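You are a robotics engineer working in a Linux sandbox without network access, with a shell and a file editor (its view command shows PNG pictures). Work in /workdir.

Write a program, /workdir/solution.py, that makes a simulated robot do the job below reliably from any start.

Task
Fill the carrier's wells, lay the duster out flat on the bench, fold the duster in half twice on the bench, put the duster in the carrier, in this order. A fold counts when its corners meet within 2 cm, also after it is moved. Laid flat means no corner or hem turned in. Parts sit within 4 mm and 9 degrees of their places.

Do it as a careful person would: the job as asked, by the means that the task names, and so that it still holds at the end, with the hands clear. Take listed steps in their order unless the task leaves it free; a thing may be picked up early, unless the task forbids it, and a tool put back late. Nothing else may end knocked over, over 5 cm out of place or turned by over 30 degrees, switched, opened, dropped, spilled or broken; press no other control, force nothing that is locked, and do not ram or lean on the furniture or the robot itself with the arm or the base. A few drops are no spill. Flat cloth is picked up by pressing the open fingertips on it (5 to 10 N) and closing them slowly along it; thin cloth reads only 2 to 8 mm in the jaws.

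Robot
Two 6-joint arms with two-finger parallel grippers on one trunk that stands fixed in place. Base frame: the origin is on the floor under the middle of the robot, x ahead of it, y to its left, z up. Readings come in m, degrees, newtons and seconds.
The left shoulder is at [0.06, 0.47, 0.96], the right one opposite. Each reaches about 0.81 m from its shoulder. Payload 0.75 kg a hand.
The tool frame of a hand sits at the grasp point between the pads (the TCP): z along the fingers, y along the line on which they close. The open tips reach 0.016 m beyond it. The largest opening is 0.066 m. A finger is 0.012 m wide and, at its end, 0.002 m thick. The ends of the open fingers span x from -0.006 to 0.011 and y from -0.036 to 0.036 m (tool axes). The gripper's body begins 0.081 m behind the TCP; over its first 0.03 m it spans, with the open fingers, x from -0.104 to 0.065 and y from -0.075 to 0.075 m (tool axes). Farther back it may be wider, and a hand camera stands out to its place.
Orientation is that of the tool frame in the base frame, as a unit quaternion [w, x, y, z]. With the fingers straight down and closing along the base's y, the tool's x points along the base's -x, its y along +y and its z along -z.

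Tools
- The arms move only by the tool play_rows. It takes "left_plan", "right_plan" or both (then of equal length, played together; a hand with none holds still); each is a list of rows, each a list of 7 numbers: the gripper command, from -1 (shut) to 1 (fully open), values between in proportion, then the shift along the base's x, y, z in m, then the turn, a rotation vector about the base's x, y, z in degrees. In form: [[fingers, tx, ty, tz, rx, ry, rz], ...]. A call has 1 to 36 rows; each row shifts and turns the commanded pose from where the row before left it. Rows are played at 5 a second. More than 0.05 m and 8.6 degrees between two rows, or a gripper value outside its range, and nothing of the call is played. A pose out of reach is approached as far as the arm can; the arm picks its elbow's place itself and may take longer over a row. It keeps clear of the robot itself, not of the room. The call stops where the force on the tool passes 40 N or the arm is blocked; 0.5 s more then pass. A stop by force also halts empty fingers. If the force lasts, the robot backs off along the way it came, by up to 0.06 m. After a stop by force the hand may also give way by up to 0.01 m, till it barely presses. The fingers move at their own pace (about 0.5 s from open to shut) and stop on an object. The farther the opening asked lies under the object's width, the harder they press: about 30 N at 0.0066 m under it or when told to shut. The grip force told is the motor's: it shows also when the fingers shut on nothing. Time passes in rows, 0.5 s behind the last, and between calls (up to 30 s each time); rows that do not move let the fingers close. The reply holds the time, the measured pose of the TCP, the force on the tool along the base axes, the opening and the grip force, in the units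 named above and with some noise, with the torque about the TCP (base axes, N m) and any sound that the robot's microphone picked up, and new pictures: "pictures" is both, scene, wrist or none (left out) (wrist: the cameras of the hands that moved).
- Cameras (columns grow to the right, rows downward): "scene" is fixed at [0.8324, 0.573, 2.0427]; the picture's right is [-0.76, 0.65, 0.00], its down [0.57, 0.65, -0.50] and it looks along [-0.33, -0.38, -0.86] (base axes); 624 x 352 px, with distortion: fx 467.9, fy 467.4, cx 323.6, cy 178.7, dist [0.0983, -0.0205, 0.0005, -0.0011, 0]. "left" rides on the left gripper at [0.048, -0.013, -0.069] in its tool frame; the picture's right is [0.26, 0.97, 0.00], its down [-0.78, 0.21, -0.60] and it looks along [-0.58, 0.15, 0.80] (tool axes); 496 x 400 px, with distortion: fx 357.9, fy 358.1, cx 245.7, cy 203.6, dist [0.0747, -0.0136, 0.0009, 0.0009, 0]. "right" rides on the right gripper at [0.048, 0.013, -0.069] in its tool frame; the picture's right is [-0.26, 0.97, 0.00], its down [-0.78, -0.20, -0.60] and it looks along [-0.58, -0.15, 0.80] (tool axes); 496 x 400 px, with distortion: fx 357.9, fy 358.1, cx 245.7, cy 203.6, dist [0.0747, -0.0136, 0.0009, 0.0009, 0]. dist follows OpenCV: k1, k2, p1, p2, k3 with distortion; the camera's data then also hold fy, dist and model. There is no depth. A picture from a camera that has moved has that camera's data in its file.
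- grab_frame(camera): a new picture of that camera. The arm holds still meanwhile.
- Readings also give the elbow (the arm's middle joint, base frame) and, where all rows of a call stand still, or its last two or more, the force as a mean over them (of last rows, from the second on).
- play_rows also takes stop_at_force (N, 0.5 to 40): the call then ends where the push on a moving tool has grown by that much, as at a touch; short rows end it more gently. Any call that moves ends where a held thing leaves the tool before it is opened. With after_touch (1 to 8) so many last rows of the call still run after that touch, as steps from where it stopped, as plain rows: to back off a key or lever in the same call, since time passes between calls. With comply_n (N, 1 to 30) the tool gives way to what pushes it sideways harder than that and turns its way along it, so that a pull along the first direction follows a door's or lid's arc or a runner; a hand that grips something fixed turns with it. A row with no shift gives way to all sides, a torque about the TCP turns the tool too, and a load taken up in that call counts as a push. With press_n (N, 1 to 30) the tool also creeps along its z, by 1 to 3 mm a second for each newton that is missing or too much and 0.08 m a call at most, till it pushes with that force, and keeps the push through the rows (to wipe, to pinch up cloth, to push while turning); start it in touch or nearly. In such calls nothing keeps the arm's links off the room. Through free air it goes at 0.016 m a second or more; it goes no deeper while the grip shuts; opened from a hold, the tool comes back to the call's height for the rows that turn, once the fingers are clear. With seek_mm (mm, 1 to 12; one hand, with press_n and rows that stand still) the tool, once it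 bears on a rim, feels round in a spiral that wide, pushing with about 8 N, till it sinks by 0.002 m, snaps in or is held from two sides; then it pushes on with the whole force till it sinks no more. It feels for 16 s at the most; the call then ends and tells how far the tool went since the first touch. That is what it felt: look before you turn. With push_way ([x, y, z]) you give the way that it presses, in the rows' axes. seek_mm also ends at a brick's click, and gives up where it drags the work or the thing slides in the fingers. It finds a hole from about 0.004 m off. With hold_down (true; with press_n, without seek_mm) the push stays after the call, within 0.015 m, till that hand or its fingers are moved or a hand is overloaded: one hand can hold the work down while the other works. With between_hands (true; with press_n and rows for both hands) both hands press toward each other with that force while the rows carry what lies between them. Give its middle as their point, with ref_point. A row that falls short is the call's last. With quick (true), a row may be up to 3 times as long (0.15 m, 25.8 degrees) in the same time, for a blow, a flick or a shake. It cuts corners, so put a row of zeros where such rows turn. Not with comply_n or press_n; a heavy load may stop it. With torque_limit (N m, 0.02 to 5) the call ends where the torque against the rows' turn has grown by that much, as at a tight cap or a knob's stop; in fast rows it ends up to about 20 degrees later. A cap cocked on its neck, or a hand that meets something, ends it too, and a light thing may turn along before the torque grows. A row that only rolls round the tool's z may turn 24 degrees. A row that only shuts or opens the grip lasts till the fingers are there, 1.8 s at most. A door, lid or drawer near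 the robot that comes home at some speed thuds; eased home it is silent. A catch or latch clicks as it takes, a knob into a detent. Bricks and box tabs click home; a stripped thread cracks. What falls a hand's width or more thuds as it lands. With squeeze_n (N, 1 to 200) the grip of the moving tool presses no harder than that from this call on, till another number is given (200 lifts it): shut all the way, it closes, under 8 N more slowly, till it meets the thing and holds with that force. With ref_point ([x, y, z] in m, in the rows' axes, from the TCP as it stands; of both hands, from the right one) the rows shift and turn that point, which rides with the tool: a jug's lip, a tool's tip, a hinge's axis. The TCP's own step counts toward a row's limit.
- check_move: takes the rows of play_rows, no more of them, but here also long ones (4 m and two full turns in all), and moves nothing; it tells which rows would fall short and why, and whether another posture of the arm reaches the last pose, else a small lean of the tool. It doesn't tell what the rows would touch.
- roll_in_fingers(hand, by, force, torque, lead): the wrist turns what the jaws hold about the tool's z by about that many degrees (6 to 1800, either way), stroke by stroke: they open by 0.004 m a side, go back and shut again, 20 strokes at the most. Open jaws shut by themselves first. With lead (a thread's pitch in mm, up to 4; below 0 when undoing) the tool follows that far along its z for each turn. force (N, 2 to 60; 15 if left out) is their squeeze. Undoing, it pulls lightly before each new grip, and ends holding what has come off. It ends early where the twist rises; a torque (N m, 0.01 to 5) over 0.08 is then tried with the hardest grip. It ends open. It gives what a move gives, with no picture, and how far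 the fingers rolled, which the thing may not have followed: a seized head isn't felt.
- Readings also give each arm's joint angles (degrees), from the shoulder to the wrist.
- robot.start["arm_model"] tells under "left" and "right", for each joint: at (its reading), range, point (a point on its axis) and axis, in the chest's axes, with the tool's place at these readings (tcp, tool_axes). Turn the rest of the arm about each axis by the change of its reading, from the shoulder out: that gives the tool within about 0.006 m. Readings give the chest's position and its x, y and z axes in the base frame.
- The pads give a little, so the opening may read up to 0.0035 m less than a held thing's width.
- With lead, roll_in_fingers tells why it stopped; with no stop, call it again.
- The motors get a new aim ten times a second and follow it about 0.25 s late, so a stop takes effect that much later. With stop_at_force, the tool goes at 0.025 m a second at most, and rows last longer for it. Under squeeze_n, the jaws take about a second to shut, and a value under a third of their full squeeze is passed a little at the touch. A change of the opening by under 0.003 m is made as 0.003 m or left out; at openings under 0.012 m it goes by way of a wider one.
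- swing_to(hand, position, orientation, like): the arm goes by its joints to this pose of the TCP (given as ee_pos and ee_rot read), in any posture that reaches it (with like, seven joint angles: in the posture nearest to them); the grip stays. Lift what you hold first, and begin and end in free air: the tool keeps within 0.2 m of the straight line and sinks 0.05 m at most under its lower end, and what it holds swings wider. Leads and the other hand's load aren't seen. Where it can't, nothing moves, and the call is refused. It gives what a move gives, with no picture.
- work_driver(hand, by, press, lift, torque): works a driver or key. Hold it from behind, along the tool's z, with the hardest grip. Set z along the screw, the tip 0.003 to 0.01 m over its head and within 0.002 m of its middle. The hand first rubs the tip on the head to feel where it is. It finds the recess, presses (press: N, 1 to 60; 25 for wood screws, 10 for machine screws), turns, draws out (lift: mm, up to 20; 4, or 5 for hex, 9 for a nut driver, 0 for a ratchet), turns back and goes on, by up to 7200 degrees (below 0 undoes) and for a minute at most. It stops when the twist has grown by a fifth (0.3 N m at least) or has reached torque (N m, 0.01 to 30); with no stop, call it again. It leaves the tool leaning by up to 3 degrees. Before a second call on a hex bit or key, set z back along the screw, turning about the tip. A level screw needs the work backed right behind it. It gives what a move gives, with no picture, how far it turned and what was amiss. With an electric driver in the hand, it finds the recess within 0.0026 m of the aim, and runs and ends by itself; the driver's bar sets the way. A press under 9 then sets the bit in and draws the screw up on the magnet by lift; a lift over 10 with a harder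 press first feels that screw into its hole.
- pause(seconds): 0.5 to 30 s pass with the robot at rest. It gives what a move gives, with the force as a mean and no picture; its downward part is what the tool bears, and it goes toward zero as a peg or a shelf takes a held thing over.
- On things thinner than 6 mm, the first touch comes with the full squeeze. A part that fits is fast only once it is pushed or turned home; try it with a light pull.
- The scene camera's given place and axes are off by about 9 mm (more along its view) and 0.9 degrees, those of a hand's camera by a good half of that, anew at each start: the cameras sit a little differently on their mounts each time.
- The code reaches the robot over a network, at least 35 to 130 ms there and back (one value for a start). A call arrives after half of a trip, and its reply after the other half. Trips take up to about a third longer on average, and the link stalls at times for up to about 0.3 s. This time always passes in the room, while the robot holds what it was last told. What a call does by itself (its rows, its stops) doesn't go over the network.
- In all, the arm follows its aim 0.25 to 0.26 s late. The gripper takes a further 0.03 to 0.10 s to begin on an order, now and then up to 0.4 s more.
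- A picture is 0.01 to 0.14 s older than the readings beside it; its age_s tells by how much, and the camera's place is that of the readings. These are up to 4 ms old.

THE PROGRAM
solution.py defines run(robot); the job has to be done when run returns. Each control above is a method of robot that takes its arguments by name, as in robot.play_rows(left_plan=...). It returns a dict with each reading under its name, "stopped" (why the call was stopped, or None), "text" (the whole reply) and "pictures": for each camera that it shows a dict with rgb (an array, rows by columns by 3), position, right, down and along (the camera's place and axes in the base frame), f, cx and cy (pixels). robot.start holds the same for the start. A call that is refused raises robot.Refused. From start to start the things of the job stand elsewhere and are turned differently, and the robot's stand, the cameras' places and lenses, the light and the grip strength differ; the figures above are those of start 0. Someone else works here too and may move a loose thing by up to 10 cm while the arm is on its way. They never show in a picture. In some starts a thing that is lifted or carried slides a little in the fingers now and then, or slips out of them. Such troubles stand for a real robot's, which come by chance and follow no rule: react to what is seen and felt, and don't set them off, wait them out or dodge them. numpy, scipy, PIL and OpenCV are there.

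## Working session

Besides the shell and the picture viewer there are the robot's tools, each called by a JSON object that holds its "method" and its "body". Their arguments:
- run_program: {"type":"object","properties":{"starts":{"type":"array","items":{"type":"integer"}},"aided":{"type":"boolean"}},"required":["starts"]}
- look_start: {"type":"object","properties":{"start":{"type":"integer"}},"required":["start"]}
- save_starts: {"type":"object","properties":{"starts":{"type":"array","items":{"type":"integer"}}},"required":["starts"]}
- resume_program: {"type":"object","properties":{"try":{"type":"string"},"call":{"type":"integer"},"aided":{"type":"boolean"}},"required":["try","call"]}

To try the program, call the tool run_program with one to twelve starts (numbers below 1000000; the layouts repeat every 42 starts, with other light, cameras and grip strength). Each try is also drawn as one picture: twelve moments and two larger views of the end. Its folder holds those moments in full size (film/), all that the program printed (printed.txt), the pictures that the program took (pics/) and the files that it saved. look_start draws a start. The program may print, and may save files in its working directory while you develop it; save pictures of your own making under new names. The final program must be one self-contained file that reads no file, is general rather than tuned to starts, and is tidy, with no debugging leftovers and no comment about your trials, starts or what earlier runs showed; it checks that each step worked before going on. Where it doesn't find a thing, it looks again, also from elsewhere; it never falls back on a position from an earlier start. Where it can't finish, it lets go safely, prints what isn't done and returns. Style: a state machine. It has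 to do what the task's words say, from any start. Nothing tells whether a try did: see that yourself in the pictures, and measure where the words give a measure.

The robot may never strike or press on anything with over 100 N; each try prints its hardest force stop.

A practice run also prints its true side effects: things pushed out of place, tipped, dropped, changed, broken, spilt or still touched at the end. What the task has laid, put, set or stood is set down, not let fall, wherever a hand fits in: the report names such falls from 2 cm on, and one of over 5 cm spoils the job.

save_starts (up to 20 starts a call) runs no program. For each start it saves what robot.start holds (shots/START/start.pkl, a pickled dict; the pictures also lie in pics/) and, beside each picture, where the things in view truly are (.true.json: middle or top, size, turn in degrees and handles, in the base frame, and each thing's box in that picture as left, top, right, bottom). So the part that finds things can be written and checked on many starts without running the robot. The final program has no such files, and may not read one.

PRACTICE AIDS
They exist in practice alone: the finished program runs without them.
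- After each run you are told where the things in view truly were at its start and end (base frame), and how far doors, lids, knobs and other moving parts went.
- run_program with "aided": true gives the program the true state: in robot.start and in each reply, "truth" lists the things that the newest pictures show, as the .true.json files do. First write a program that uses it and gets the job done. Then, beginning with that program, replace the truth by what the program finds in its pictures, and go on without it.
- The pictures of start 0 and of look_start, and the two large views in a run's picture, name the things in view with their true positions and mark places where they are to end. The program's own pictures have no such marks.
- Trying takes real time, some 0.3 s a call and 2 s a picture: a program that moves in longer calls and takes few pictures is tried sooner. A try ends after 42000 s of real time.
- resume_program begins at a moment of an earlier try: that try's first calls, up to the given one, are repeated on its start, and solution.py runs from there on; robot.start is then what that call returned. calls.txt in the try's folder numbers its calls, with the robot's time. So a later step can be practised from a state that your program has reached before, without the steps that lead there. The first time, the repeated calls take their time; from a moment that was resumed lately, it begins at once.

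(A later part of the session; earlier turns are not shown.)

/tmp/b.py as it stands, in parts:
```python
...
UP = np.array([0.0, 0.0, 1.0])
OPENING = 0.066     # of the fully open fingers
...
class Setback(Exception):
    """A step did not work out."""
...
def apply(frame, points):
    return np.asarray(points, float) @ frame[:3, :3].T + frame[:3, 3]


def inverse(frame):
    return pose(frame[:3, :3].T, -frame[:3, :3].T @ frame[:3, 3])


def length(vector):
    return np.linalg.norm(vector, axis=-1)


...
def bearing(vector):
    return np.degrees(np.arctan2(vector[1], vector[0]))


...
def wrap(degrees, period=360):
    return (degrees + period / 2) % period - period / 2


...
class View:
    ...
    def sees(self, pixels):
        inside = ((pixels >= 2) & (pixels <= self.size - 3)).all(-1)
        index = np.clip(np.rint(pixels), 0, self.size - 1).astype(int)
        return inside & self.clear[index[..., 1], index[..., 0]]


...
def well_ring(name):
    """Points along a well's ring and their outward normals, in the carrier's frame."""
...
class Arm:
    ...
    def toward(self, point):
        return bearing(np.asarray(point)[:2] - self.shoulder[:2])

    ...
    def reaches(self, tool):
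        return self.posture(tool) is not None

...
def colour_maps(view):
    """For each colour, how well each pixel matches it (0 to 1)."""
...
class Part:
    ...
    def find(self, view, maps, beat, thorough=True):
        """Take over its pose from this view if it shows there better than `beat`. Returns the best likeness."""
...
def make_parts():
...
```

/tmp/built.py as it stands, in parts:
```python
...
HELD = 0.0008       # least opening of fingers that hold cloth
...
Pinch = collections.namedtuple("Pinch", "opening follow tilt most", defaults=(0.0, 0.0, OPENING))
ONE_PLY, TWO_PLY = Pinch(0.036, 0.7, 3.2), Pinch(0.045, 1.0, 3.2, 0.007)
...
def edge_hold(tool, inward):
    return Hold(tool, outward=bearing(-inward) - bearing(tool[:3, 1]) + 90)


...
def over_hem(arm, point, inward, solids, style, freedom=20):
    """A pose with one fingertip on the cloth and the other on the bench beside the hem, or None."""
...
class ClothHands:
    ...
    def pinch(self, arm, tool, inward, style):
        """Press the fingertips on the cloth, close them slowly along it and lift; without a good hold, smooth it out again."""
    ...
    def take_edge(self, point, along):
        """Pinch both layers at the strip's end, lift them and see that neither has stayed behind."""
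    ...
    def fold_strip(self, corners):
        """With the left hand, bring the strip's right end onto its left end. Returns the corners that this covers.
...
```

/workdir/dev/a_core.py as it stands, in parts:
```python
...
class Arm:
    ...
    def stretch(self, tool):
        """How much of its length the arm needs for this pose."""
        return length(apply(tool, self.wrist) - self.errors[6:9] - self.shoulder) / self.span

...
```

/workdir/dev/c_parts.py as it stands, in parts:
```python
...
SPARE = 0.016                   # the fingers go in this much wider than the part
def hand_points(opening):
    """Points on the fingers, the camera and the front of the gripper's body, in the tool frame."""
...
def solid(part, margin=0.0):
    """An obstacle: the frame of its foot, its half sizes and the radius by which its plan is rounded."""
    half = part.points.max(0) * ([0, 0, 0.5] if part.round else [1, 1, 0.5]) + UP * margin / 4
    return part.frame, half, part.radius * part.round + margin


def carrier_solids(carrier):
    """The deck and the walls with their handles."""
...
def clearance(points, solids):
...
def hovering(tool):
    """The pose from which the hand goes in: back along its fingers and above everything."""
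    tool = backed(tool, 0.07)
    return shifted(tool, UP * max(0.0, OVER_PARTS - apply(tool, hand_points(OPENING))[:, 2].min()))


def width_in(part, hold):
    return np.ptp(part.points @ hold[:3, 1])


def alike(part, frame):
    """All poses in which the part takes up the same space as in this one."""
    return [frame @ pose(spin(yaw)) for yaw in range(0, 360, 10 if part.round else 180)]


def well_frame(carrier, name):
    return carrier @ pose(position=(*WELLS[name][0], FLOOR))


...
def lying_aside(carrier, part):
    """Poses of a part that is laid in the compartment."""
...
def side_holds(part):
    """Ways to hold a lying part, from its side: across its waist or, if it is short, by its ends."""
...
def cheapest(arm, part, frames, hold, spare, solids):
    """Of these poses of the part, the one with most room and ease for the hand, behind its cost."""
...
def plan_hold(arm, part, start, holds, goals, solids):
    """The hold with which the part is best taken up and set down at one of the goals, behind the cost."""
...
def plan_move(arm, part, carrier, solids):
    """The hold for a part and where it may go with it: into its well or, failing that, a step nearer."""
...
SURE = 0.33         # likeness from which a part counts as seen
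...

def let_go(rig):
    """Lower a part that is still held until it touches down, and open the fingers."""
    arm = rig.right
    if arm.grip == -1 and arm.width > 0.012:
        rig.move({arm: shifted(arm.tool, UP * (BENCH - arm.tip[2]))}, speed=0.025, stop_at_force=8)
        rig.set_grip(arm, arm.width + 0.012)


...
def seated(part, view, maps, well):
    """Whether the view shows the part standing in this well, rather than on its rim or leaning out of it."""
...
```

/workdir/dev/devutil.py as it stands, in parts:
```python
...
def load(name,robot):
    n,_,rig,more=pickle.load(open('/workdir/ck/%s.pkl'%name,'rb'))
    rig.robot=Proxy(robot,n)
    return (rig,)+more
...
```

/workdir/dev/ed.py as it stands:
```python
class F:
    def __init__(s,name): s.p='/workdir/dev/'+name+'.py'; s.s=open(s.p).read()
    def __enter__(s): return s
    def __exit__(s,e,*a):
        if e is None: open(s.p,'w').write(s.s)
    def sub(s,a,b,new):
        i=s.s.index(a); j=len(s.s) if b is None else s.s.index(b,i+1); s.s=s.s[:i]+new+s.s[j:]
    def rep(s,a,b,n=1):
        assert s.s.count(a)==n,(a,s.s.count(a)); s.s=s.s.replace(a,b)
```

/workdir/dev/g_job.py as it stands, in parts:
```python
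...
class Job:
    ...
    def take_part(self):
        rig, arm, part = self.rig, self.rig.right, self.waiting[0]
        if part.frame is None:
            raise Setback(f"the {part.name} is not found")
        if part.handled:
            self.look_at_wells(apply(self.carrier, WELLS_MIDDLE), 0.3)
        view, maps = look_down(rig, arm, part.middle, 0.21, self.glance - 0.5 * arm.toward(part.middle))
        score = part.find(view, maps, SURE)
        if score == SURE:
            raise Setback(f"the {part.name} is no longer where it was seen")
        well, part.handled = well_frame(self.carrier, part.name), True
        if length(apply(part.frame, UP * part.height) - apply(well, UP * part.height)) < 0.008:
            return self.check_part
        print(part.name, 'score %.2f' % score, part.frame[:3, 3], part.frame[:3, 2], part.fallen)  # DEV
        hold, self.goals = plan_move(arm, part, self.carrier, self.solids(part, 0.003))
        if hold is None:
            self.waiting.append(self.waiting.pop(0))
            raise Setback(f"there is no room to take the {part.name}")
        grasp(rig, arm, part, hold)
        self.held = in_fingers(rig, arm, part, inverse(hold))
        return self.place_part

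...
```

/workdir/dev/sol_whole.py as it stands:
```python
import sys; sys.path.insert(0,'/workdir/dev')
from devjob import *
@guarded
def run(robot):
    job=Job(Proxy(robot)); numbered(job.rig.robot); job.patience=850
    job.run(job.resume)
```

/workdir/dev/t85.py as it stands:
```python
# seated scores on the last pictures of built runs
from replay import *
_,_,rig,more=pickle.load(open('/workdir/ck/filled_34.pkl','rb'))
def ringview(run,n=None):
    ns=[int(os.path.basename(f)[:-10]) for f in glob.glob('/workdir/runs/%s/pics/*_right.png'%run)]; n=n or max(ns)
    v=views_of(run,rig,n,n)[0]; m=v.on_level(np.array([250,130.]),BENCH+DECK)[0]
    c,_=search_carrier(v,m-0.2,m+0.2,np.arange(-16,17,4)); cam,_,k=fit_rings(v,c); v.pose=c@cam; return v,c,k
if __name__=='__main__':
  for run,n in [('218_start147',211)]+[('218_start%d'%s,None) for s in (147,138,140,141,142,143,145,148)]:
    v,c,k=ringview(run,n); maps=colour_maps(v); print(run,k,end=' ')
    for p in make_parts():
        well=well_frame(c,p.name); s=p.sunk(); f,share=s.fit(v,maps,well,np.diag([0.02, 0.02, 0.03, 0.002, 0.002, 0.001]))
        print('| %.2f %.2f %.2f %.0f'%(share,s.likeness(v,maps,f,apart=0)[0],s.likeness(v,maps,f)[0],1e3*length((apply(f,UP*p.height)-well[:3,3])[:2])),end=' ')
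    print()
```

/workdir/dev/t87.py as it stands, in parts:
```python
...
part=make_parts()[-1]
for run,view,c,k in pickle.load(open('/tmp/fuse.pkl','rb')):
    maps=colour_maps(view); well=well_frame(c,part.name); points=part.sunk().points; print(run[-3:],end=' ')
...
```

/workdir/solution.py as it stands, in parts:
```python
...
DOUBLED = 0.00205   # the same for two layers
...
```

```bash
cd /workdir/dev; cat > /tmp/e.py <<'E'
from ed import F
with F('c_parts') as f:
    f.rep('''def let_go(rig):''','''def hide_ring(view, carrier, part):
    """Leave out of the view the ring round the part's well, which has the part's colour."""
    ring = apply(carrier, well_ring(part.name)[0])
    pixels, width = view.pixels(ring), int(0.006 * view.focal[0] / length(view.eye - ring[0]))
    if view.sees(pixels).any():
        line = cv2.polylines(np.zeros(view.clear.shape, np.uint8), [cv2.convexHull(np.int32(np.rint(pixels)))], True, 1, width)
        view.clear = view.clear & (line == 0)


def let_go(rig):''')
with F('g_job') as f:
    f.rep("        score = part.find(view, maps, SURE)\n","        hide_ring(view, self.carrier, part)\n        score = part.find(view, maps, SURE)\n")
E
PYTHONPATH=. python3 /tmp/e.py; cat > t91.py <<'E'
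from t85 import *
parts=make_parts(); part=parts[-1]
run,view,c,k=pickle.load(open('/tmp/fuse.pkl','rb'))[0]; maps=colour_maps(view)
for p in parts: p.frame=well_frame(c,p.name)
print(seated(part,view,maps,part.frame)); hide_ring(view,c,part); print(part.find(view,maps,SURE)); t=time.time()
hold,goals=plan_move(rig.right,part,c,carrier_solids(c)+[solid(p,0.0015) for p in parts[:-1]]); print(None if hold is None else (inverse(c)@part.frame@hold, inverse(c)@goals[0]),time.time()-t)
for run,view,c,k in pickle.load(open('/tmp/fuse.pkl','rb'))[2:8]:
    maps=colour_maps(view); hide_ring(view,c,part); well=part.frame=well_frame(c,part.name); part.fallen=False; print('%.2f'%part.find(view,maps,SURE),part.fallen,apply(part.frame, UP * part.height) - apply(well, UP * part.height))
E
python3 t91.py; for d in ../runs/21[57]_start*; do grep -E "VARIANT|PINCH|BEHIND|STATE|DRAGGED" $d/log.txt | awk -v d=${d: -3} '/VARIANT/{on=1; printf "\n%s %s %s:",d,$3,$4} on&&/PINCH/{match($0,/ w [0-9.]+/); printf "%s",substr($0,RSTART,RLENGTH)} on&&/BEHIND/{printf " B%s/%s",$3,$4} on&&/DRAGGED/{printf " folded"} on&&/STATE/{printf " -> %s %s",$4,$5; on=0}'; done | paste - - 
```

```text
False
0.619266539812088
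None 5.646845817565918
0.40 False [ 0.0061  0.0015 -0.0009]
0.46 False [ 0.0053 -0.0004 -0.011 ]
0.52 True [ 0.0204 -0.0035 -0.0307]
0.43 False [-0.0012 -0.0008 -0.0001]
0.45 False [-0.001  -0.     -0.0005]
0.33 False [0. 0. 0.]
	110 0.045 0.068: w 3.0 B9/68 folded -> 1 unfold_duster
111 0.045 0.068: w 8.8 -> 1 fold_second	111 0.045 0.068: w 10.0 -> 1 fold_second
111 0.045 0.068: w 8.0 -> 1 fold_second	111 0.045 0.068: w 10.8 -> 1 unfold_duster
112 0.045 0.068: w 8.2 -> 1 fold_second	112 0.045 0.068: w 2.6 B15/76 folded -> 1 unfold_duster
113 0.045 0.068: w 2.9 B13/75 folded -> 1 unfold_duster	115 0.045 0.068: w 5.2 B0/82 folded -> 2 unfold_duster
116 0.045 0.068: w 4.5 B0/74 folded -> 1 unfold_duster	117 0.045 0.068: w 5.8 B0/78 folded
118 0.045 0.068: w 6.1 B0/63 folded -> 1 unfold_duster	119 0.045 0.068: w 3.0 B9/75 folded -> 1 unfold_duster
119 0.045 0.068: w 4.6 B0/72 folded -> 2 unfold_duster	120 0.045 0.068: w 4.1 B13/74 folded -> 1 unfold_duster
121 0.045 0.068: w 3.0 B0/55 folded -> 1 unfold_duster	121 0.045 0.068: w 2.8 B0/55 folded -> 1 unfold_duster
126 0.057 0.077: w 3.6 B27/81 -> 1 fold_second	126 0.053 0.068: w 3.6 B32/81 -> 1 fold_second
126 0.057 0.068: w 2.7 B26/81 -> 1 fold_second	126 0.053 0.077: w 3.3 B21/81 -> 1 fold_second
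126 0.057 0.077: w 2.4 B28/81 -> 1 fold_second	126 0.053 0.068: w 3.3 B44/82 -> 1 fold_second
126 0.057 0.068: w 2.7 B31/83 -> 1 fold_second	127 0.053 0.068: w 3.1 B0/50 folded -> 1 unfold_duster
129 0.053 0.077: w 3.0 B1/69 folded -> 1 unfold_duster	130 0.057 0.077: w 7.9 B6/61 folded -> 1 unfold_duster
131 0.053 0.068: w 2.2 B0/74 folded -> 2 unfold_duster	132 0.057 0.068: w 4.4 B0/76 folded -> 2 unfold_duster
133 0.053 0.077: w 4.4 B2/75 folded -> 1 unfold_duster	134 0.057 0.077: w 10.5 B63/65 -> 1 fold_second
134 0.053 0.068: w 6.5 B1/71 folded -> 2 unfold_duster	134 0.057 0.068: w 5.0 B0/75 folded
135 0.053 0.068: w 4.9 B0/66 folded -> 2 unfold_duster	136 0.057 0.068: w 6.8 B0/61 folded -> 2 unfold_duster
136 0.053 0.077: w 7.6 B0/61 folded -> 2 unfold_duster	137 0.053 0.077: w 9.1 B0/37 folded -> 2 unfold_duster
```

```bash
cd /workdir/dev; cat > /tmp/e.py <<'E'
from ed import F
with F('g_job') as f:
    f.rep("        hide_ring(view, self.carrier, part)\n        score = part.find(view, maps, SURE)\n        if score == SURE:\n            raise Setback(f\"the {part.name} is no longer where it was seen\")\n",
"""        if part.find(view, maps, SURE) == SURE:
            raise Setback(f"the {part.name} is no longer where it was seen")
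        if part.fallen:
            hide_ring(view, self.carrier, part)
            part.find(view, maps, SURE)
""")
    f.rep("'score %.2f' % score, ","'score', ")
E
PYTHONPATH=. python3 /tmp/e.py; cat > t91.py <<'E'
from t85 import *
parts=make_parts(); part=parts[-1]; arm=rig.right
run,view,c,k=pickle.load(open('/tmp/fuse.pkl','rb'))[0]; maps=colour_maps(view)
for p in parts: p.frame=well_frame(c,p.name)
hide_ring(view,c,part); part.find(view,maps,SURE); S=carrier_solids(c)+[solid(p,0.0015) for p in parts[:-1]]
for cost,h in side_holds(part):
    for f in alike(part,part.frame):
        T=f@h
        if T[2,2]<-0.45 and abs(T[2,1])<0.6 and abs(wrap(bearing(T[:3,1])-90-arm.toward(T[:3,3])))<100: print('%.1f'%cost,T[:3,2].round(2),'%.0f'%(width_in(part,h)*1e3),[int(1e3*clearance(apply(T,hand_points(min(width_in(part,h)+SPARE,OPENING))),[s])) for s in S],arm.reaches(T))
E
python3 t91.py
```

```text
0.1 [ 0.34 -0.12 -0.93] 42 [-6, 7, 7, 7, 7, 0, 0, 7, 7, 7, 7, -4] True
0.3 [ 0.34 -0.12 -0.93] 42 [0, 13, 13, 13, 13, 1, 1, 13, 13, 13, 13, -1] True
0.4 [ 0.34 -0.12 -0.93] 52 [-12, 1, 1, 1, 1, 1, 1, -8, 1, 1, 1, 1] True
0.6 [ 0.34 -0.12 -0.93] 52 [-6, 7, 7, 7, 7, 7, 7, -6, 7, 7, 7, 7] True
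0.3 [ 0.53 -0.12 -0.84] 42 [-7, 6, 6, 6, 6, -1, 0, 6, 6, 6, 6, -2] True
0.5 [ 0.53 -0.12 -0.84] 42 [-1, 12, 12, 12, 12, 1, 1, 12, 12, 12, 12, -1] True
0.6 [ 0.35  0.09 -0.93] 52 [-12, 0, 0, 0, 0, 0, 0, -8, 0, 0, 0, 0] False
0.8 [ 0.35  0.09 -0.93] 52 [-6, 7, 7, 7, 7, 7, 7, -6, 7, 7, 7, 7] False
0.3 [ 0.14 -0.11 -0.98] 42 [-5, 8, 8, 8, 8, 0, 0, 8, 8, 8, 8, -1] True
0.5 [ 0.14 -0.11 -0.98] 42 [1, 15, 15, 15, 15, 1, 1, 15, 15, 15, 15, 0] True
0.6 [ 0.32 -0.32 -0.89] 52 [-12, 0, 0, 0, 0, 0, 0, -8, 0, 0, 0, 0] True
0.8 [ 0.32 -0.32 -0.89] 52 [-6, 7, 7, 7, 7, 7, 7, -6, 7, 7, 7, 7] True
0.4 [ 0.69 -0.12 -0.71] 42 [-7, 6, 6, 6, 6, -1, 0, 6, 6, 6, 6, -3] False
0.6 [ 0.69 -0.12 -0.71] 42 [-2, 11, 11, 11, 11, 1, 1, 11, 11, 11, 11, -1] False
0.7 [ 0.34  0.3  -0.89] 52 [-12, 0, 0, 0, 0, 0, 0, -8, 0, 0, 0, 0] False
0.9 [ 0.34  0.3  -0.89] 52 [-8, 5, 5, 5, 5, 5, 5, -6, 5, 5, 5, 5] False
0.4 [-0.07 -0.1  -0.99] 42 [-4, 9, 9, 9, 9, 0, 0, 9, 9, 9, 4, -1] True
0.6 [-0.07 -0.1  -0.99] 42 [2, 16, 16, 16, 16, 2, 1, 16, 16, 13, 7, 0] True
0.7 [ 0.29 -0.51 -0.81] 52 [-12, 1, 1, 1, 1, 1, 1, -8, 1, 1, 1, 1] True
0.9 [ 0.29 -0.51 -0.81] 52 [-7, 6, 6, 6, 6, 6, 6, -6, 6, 6, 6, 6] True
0.7 [ 0.2   0.86 -0.47] 52 [-12, -4, -4, -4, -4, -4, -4, -11, -4, -4, -4, -4] False
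0.9 [ 0.2   0.86 -0.47] 52 [-11, -1, -1, -1, -1, -1, -1, -8, -1, -1, -1, -1] False
0.5 [ 0.83 -0.11 -0.55] 42 [-6, 6, 6, 6, 6, -2, -1, 6, 6, 6, 6, 0] False
0.7 [ 0.83 -0.11 -0.55] 42 [-3, 10, 10, 10, 8, 0, 0, 10, 10, 10, 10, -1] False
0.8 [ 0.31  0.49 -0.81] 52 [-12, -1, -1, -1, -1, -1, -1, -9, -1, -1, -1, -1] False
1.0 [ 0.31  0.49 -0.81] 52 [-10, 3, 3, 3, 3, 3, 3, -6, 3, 3, 3, 3] False
0.8 [ 0.15 -0.87 -0.46] 52 [-30, -30, -30, -30, -30, -30, -30, -30, -30, -30, -30, -30] True
1.0 [ 0.15 -0.87 -0.46] 52 [-27, -27, -27, -27, -27, -27, -27, -27, -27, -27, -27, -27] True
1.0 [ 0.28  0.66 -0.7 ] 52 [-12, -1, -1, -1, -1, -1, -1, -9, -1, -1, -1, -1] False
1.2 [ 0.28  0.66 -0.7 ] 52 [-11, 2, 2, 2, 2, 0, 2, -7, 2, 2, 2, 2] False
1.0 [ 0.21 -0.75 -0.62] 52 [-11, -4, -4, -4, -4, -4, -4, -8, -4, -4, -7, -4] True
1.2 [ 0.21 -0.75 -0.62] 52 [-7, 0, 0, 0, 0, 0, 0, -6, 0, 0, -7, 0] True
```

```bash
cd /workdir/dev; head -5 t91.py > /tmp/t.py; cat >> /tmp/t.py <<'E'
print(part.fallen,plan_hold(arm,part,part.frame,side_holds(part),None,S))
for cost,h in side_holds(part):
    for f in alike(part,part.frame):
        T=f@h; r=clearance(apply(T,hand_points(min(width_in(part,h)+SPARE,OPENING))),S)
        if r>-0.002: print(cost,r,arm.stretch(T),arm.reaches(T),arm.reaches(hovering(T)),T[:3,3], cheapest(arm,part,[g for f in lying_aside(c,part) for g in alike(part,f)],h,SPARE/2,S)[0])
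E
PYTHONPATH=. python3 /tmp/t.py; grep -n "def reaches" -A14 a_core.py
```

```text
488:    def reaches(self, tool):
489-        return self.posture(tool) is not None
490-
491-    def route(self, first, goal):
492-        """Joint readings along the way to a goal: a straight line if the joints can follow it, else by the joints."""
493-        last = self.posture(goal)
494-        line, joints = between(self.tool_at(first), goal, 12), [first]
495-        for tool in line:
496-            joints.append(self.joints_for(tool, joints[-1]))
497-        smooth = abs(np.diff(joints, axis=0)).max() < 0.5
498-        if last is None and not smooth:
499-            raise Setback("a place is out of reach")
500-        straight = smooth and all(map(self.allows, joints[2:])) and max(map(self.stretch, line)) < 0.985
501-        if last is None or straight and abs(joints[-1] - last).max() < 0.01:
502-            return np.array(joints)Traceback (most recent call last):
  File "/tmp/t.py", line 1, in <module>
    from t85 import *
  File "/workdir/dev/t85.py", line 2, in <module>
    from replay import *
  File "/workdir/dev/replay.py", line 2, in <module>
    from devjob import *
  File "/workdir/dev/devjob.py", line 1, in <module>
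    from devutil import *
  File "/workdir/dev/devutil.py", line 2, in <module>
    from a_core import *
  File "/workdir/dev/a_core.py", line 4, in <module>
    import cv2
ModuleNotFoundError: No module named 'cv2'
```

```bash
cd /workdir/dev; cp /tmp/t.py t92.py; python3 t92.py
```

```text
True (np.float64(1.7291848675127417), array([[-0.2079,  0.    ,  0.9781, -0.0108],
       [ 0.    ,  1.    , -0.    ,  0.    ],
       [-0.9781,  0.    , -0.2079,  0.0283],
       [ 0.    ,  0.    ,  0.    ,  1.    ]]))
0.32999999999999996 -0.0013948235983894924 0.4142419233327891 True True [ 0.3125 -0.3182  0.7754] inf
0.32999999999999996 -0.001373364815824599 0.41465774028296404 True True [ 0.3125 -0.3182  0.7754] inf
0.46333333333333326 -0.0010951464350794637 0.46750368664140024 True True [ 0.3147 -0.3182  0.776 ] inf
0.46333333333333326 -0.0016107089148384782 0.3704240172267275 True True [ 0.3104 -0.3181  0.7744] inf
0.46333333333333326 -0.000534890391963843 0.370075440867711 True True [ 0.3104 -0.3181  0.7744] inf
0.46333333333333326 -0.000264200543317614 0.4679520290395673 True True [ 0.3147 -0.3182  0.776 ] inf
0.5966666666666667 0.00042219997877065985 0.5251602490323861 True True [ 0.317  -0.3184  0.7761] inf
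0.5966666666666667 -0.0012803721452530389 0.34081085291879304 False True [ 0.3086 -0.3182  0.773 ] inf
0.5966666666666667 0.0005662124271861024 0.5256161558817204 True True [ 0.317  -0.3184  0.7761] inf
```

```bash
cd /workdir/dev; head -5 t91.py > t92.py; cat >> t92.py <<'E'
h=plan_hold(arm,part,part.frame,side_holds(part),None,S)[1]; print(c)
for g in [g for f in lying_aside(c,part) for g in alike(part,f)]:
    T=g@h
    if T[2,2]<-0.45: print(T[:3,3],T[:3,2],[int(1e3*clearance(apply(T,hand_points(0.05)),[s])) for s in S],arm.reaches(T),arm.reaches(hovering(T)))
E
python3 t92.py | head -30
```

```text
[[ 1.      0.      0.      0.367 ]
 [ 0.      1.      0.     -0.1782]
 [ 0.      0.      1.      0.729 ]
 [ 0.      0.      0.      1.    ]]
[ 0.3507 -0.1132  0.7544] [ 0.2079  0.     -0.9781] [-2, -2, -2, -2, -2, -2, -2, -2, -2, -2, -2, -2] True True
[ 0.4107 -0.1132  0.7544] [ 0.2079  0.     -0.9781] [-2, -2, -2, -2, -2, -2, -2, -2, -2, -2, -2, -2] True True
[ 0.3517 -0.1188  0.7544] [ 0.1954  0.0711 -0.9781] [-2, -2, -2, -2, -2, -2, -2, -2, -2, -2, -2, -2] True True
[ 0.4081 -0.0982  0.7544] [ 0.1954  0.0711 -0.9781] [-2, -2, -2, -2, -2, -2, -2, -2, -2, -2, -2, -2] True True
[ 0.3546 -0.1237  0.7544] [ 0.1593  0.1336 -0.9781] [-2, -2, -2, -2, -2, -2, -2, -2, -2, -2, -2, -2] True True
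[ 0.4005 -0.0851  0.7544] [ 0.1593  0.1336 -0.9781] [-2, -2, -2, -2, -2, -2, -2, -2, -2, -2, -2, -2] True True
[ 0.3589 -0.1273  0.7544] [ 0.104   0.1801 -0.9781] [-2, -2, -2, -2, -2, -2, -2, -2, -2, -2, -2, -2] True True
[ 0.3889 -0.0753  0.7544] [ 0.104   0.1801 -0.9781] [-2, -2, -2, -2, -2, -2, -2, -2, -2, -2, -2, -2] True False
[ 0.3642 -0.1292  0.7544] [ 0.0361  0.2048 -0.9781] [-2, -2, -2, -2, -2, -2, -2, -2, -2, -2, -2, -2] True True
[ 0.3746 -0.0701  0.7544] [ 0.0361  0.2048 -0.9781] [-2, -2, -2, -2, -2, -2, -2, -2, -2, -2, -2, -2] True True
[ 0.3699 -0.1292  0.7544] [-0.0361  0.2048 -0.9781] [-2, -2, -2, -2, -2, -2, -2, -2, -2, -2, -2, -2] True True
[ 0.3594 -0.0701  0.7544] [-0.0361  0.2048 -0.9781] [-2, -2, -2, -2, -2, -2, -2, -2, -2, -2, -2, -2] True True
[ 0.3752 -0.1273  0.7544] [-0.104   0.1801 -0.9781] [-2, -2, -2, -2, -2, -2, -2, -2, -2, -2, -2, -2] True True
[ 0.3452 -0.0753  0.7544] [-0.104   0.1801 -0.9781] [-2, -2, -2, -2, -2, -2, -2, -2, -2, -2, -2, -2] True True
[ 0.3795 -0.1237  0.7544] [-0.1593  0.1336 -0.9781] [-2, -2, -2, -2, -2, -2, -2, -2, -2, -2, -2, -2] True True
[ 0.3335 -0.0851  0.7544] [-0.1593  0.1336 -0.9781] [-2, -2, -2, -2, -2, -2, -2, -2, -2, -2, -2, -2] True True
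[ 0.3823 -0.1188  0.7544] [-0.1954  0.0711 -0.9781] [-2, -2, -2, -2, -2, -2, -2, -2, -2, -2, -2, -2] True True
[ 0.326  -0.0982  0.7544] [-0.1954  0.0711 -0.9781] [-2, -2, -2, -2, -2, -2, -2, -2, -2, -2, -2, -2] True True
[ 0.3833 -0.1132  0.7544] [-0.2079 -0.     -0.9781] [-2, -2, -2, -2, -2, -2, -2, -2, -2, -2, -2, -2] True True
[ 0.3233 -0.1132  0.7544] [-0.2079 -0.     -0.9781] [-2, -2, -2, -2, -2, -2, -2, -2, -2, -2, -2, -2] True True
[ 0.3823 -0.1076  0.7544] [-0.1954 -0.0711 -0.9781] [-2, -2, -2, -2, -2, -2, -2, -2, -2, -2, -2, -2] True True
[ 0.326  -0.1281  0.7544] [-0.1954 -0.0711 -0.9781] [-2, -2, -2, -2, -2, -2, -2, -2, -2, -2, -2, -2] True True
[ 0.3795 -0.1027  0.7544] [-0.1593 -0.1336 -0.9781] [-2, -2, -2, -2, -2, -2, -2, -2, -2, -2, -2, -2] True True
[ 0.3335 -0.1413  0.7544] [-0.1593 -0.1336 -0.9781] [-2, -2, -2, -2, -2, -2, -2, -2, -2, -2, -2, -2] True True
[ 0.3752 -0.0991  0.7544] [-0.104  -0.1801 -0.9781] [-2, -2, -2, -2, -2, -2, -2, -2, -2, -2, -2, -2] True True
[ 0.3452 -0.151   0.7544] [-0.104  -0.1801 -0.9781] [-2, -2, -2, -2, -2, -2, -2, -2, -2, -2, -2, -2] True True
```

```bash
cd /workdir/dev; cat > t93.py <<'E'
# built runs: the right hand's close looks at its corner
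import sys,glob,json,os,cv2,numpy as np
ims=[]
for d in sorted(glob.glob('/workdir/runs/%s_start*'%sys.argv[1])):
    P=[(int(os.path.basename(f).split('_')[0]),f,json.load(open(f[:-4]+'.json'))) for f in sorted(glob.glob(d+'/pics/*_[lr]*t.png'))]; P=sorted([p for p in P if p[0]>200],key=lambda p:p[0]); k=0
    for a,b,c in zip(P,P[1:],P[2:]):
        if 'left' in a[1] and a[2]['position'][2]>1.07 and 'right' in b[1] and b[2]['position'][2]<1.03 and c[0]-b[0]>5:
            k+=1
            if k==1: continue
            im=cv2.resize(cv2.getRectSubPix(cv2.imread(b[1]),(150,150),(246.,135.))[::-1,::-1],(133,133),interpolation=cv2.INTER_AREA); cv2.putText(im,'%s:%d'%(d[-3:],b[0]),(2,12),0,0.4,(0,0,255),1); ims.append(im)
N=12; ims+=[ims[0]*0]*(-len(ims)%N); cv2.imwrite('v.png',np.vstack([np.hstack(ims[i:i+N]) for i in range(0,len(ims),N)]))
E
python3 t93.py 218 && echo ok
```

```text
ok
```

View /workdir/dev/v.png

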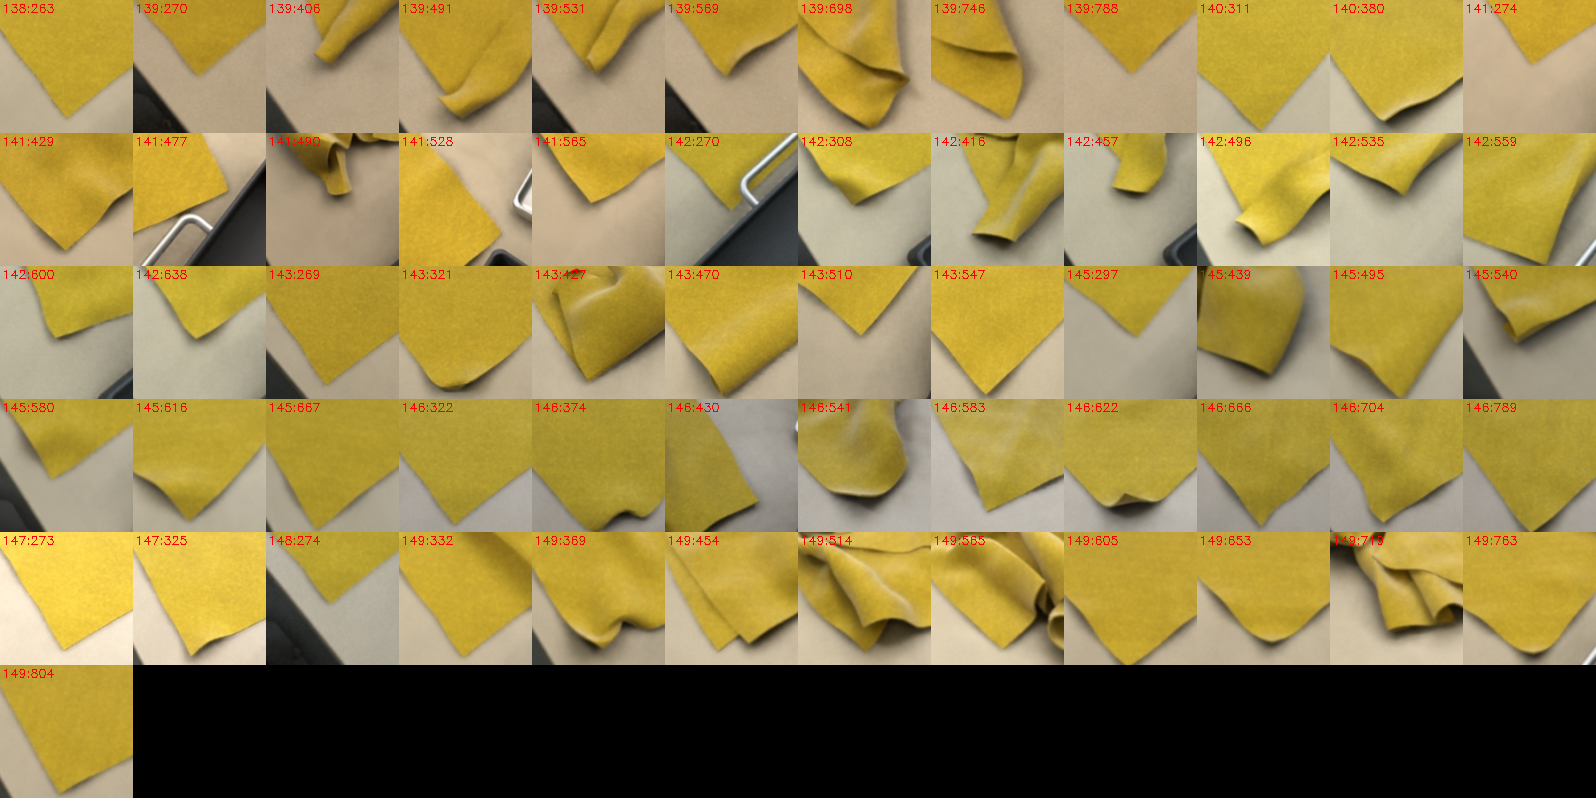

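```bash
cd /workdir/dev; cat > /tmp/e.py <<'E'
from ed import F
with F('e_cloth') as f:
    f.rep("Pinch(0.055, 1.0, 2.6)","Pinch(0.057, 1.0, 2.5)")
    f.sub("    def take_edge(self","        self.holds[arm] = edge_hold(tool, along)",
'''    def take_edge(self, point, along, failures):
        """Pinch both layers at the strip's end, lift them and see that neither has stayed behind.

        An end that is doubled down in the fingers keeps the loose corners stiff, so that is tried for at first."""
        arm = self.left
        style = TWO_PLY._replace(opening=TWO_PLY.opening + 0.002 * (failures % 3), tilt=TWO_PLY.tilt - 0.4 * (failures % 3))
        tool = over_hem(arm, point, along, self.solids, style)
        if not self.pinch(arm, tool, along, style, 2 * DOUBLED if failures < 2 else DOUBLED):
            raise Setback("the fingers got no good hold of the duster")
''')
    f.rep("    def pinch(self, arm, tool, inward, style):","    def pinch(self, arm, tool, inward, style, least=HELD + 0.0003):")
    f.rep("if arm.width >= HELD + 0.0003:","if arm.width >= least:")
    f.rep("def fold_strip(self, corners):","def fold_strip(self, corners, failures):")
    f.rep("self.take_edge(right, along)","self.take_edge(right, along, failures)")
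with F('g_job') as f:
    f.rep("self.hands.fold_strip(corners)","self.hands.fold_strip(corners, self.setbacks[self.fold_second])")
    f.rep("self.buried) > most:","self.buried) > most + 0.004 * (folds == self.folds):")
E
PYTHONPATH=.:$PYTHONPATH python3 /tmp/e.py; python3 build.py /tmp/built.py; sed -i 's/patience=850/patience=1150/' sol_whole.py; cp sol_whole.py ../solution.py
```

```text
2504 lines
unbound set()
unused [] []
```

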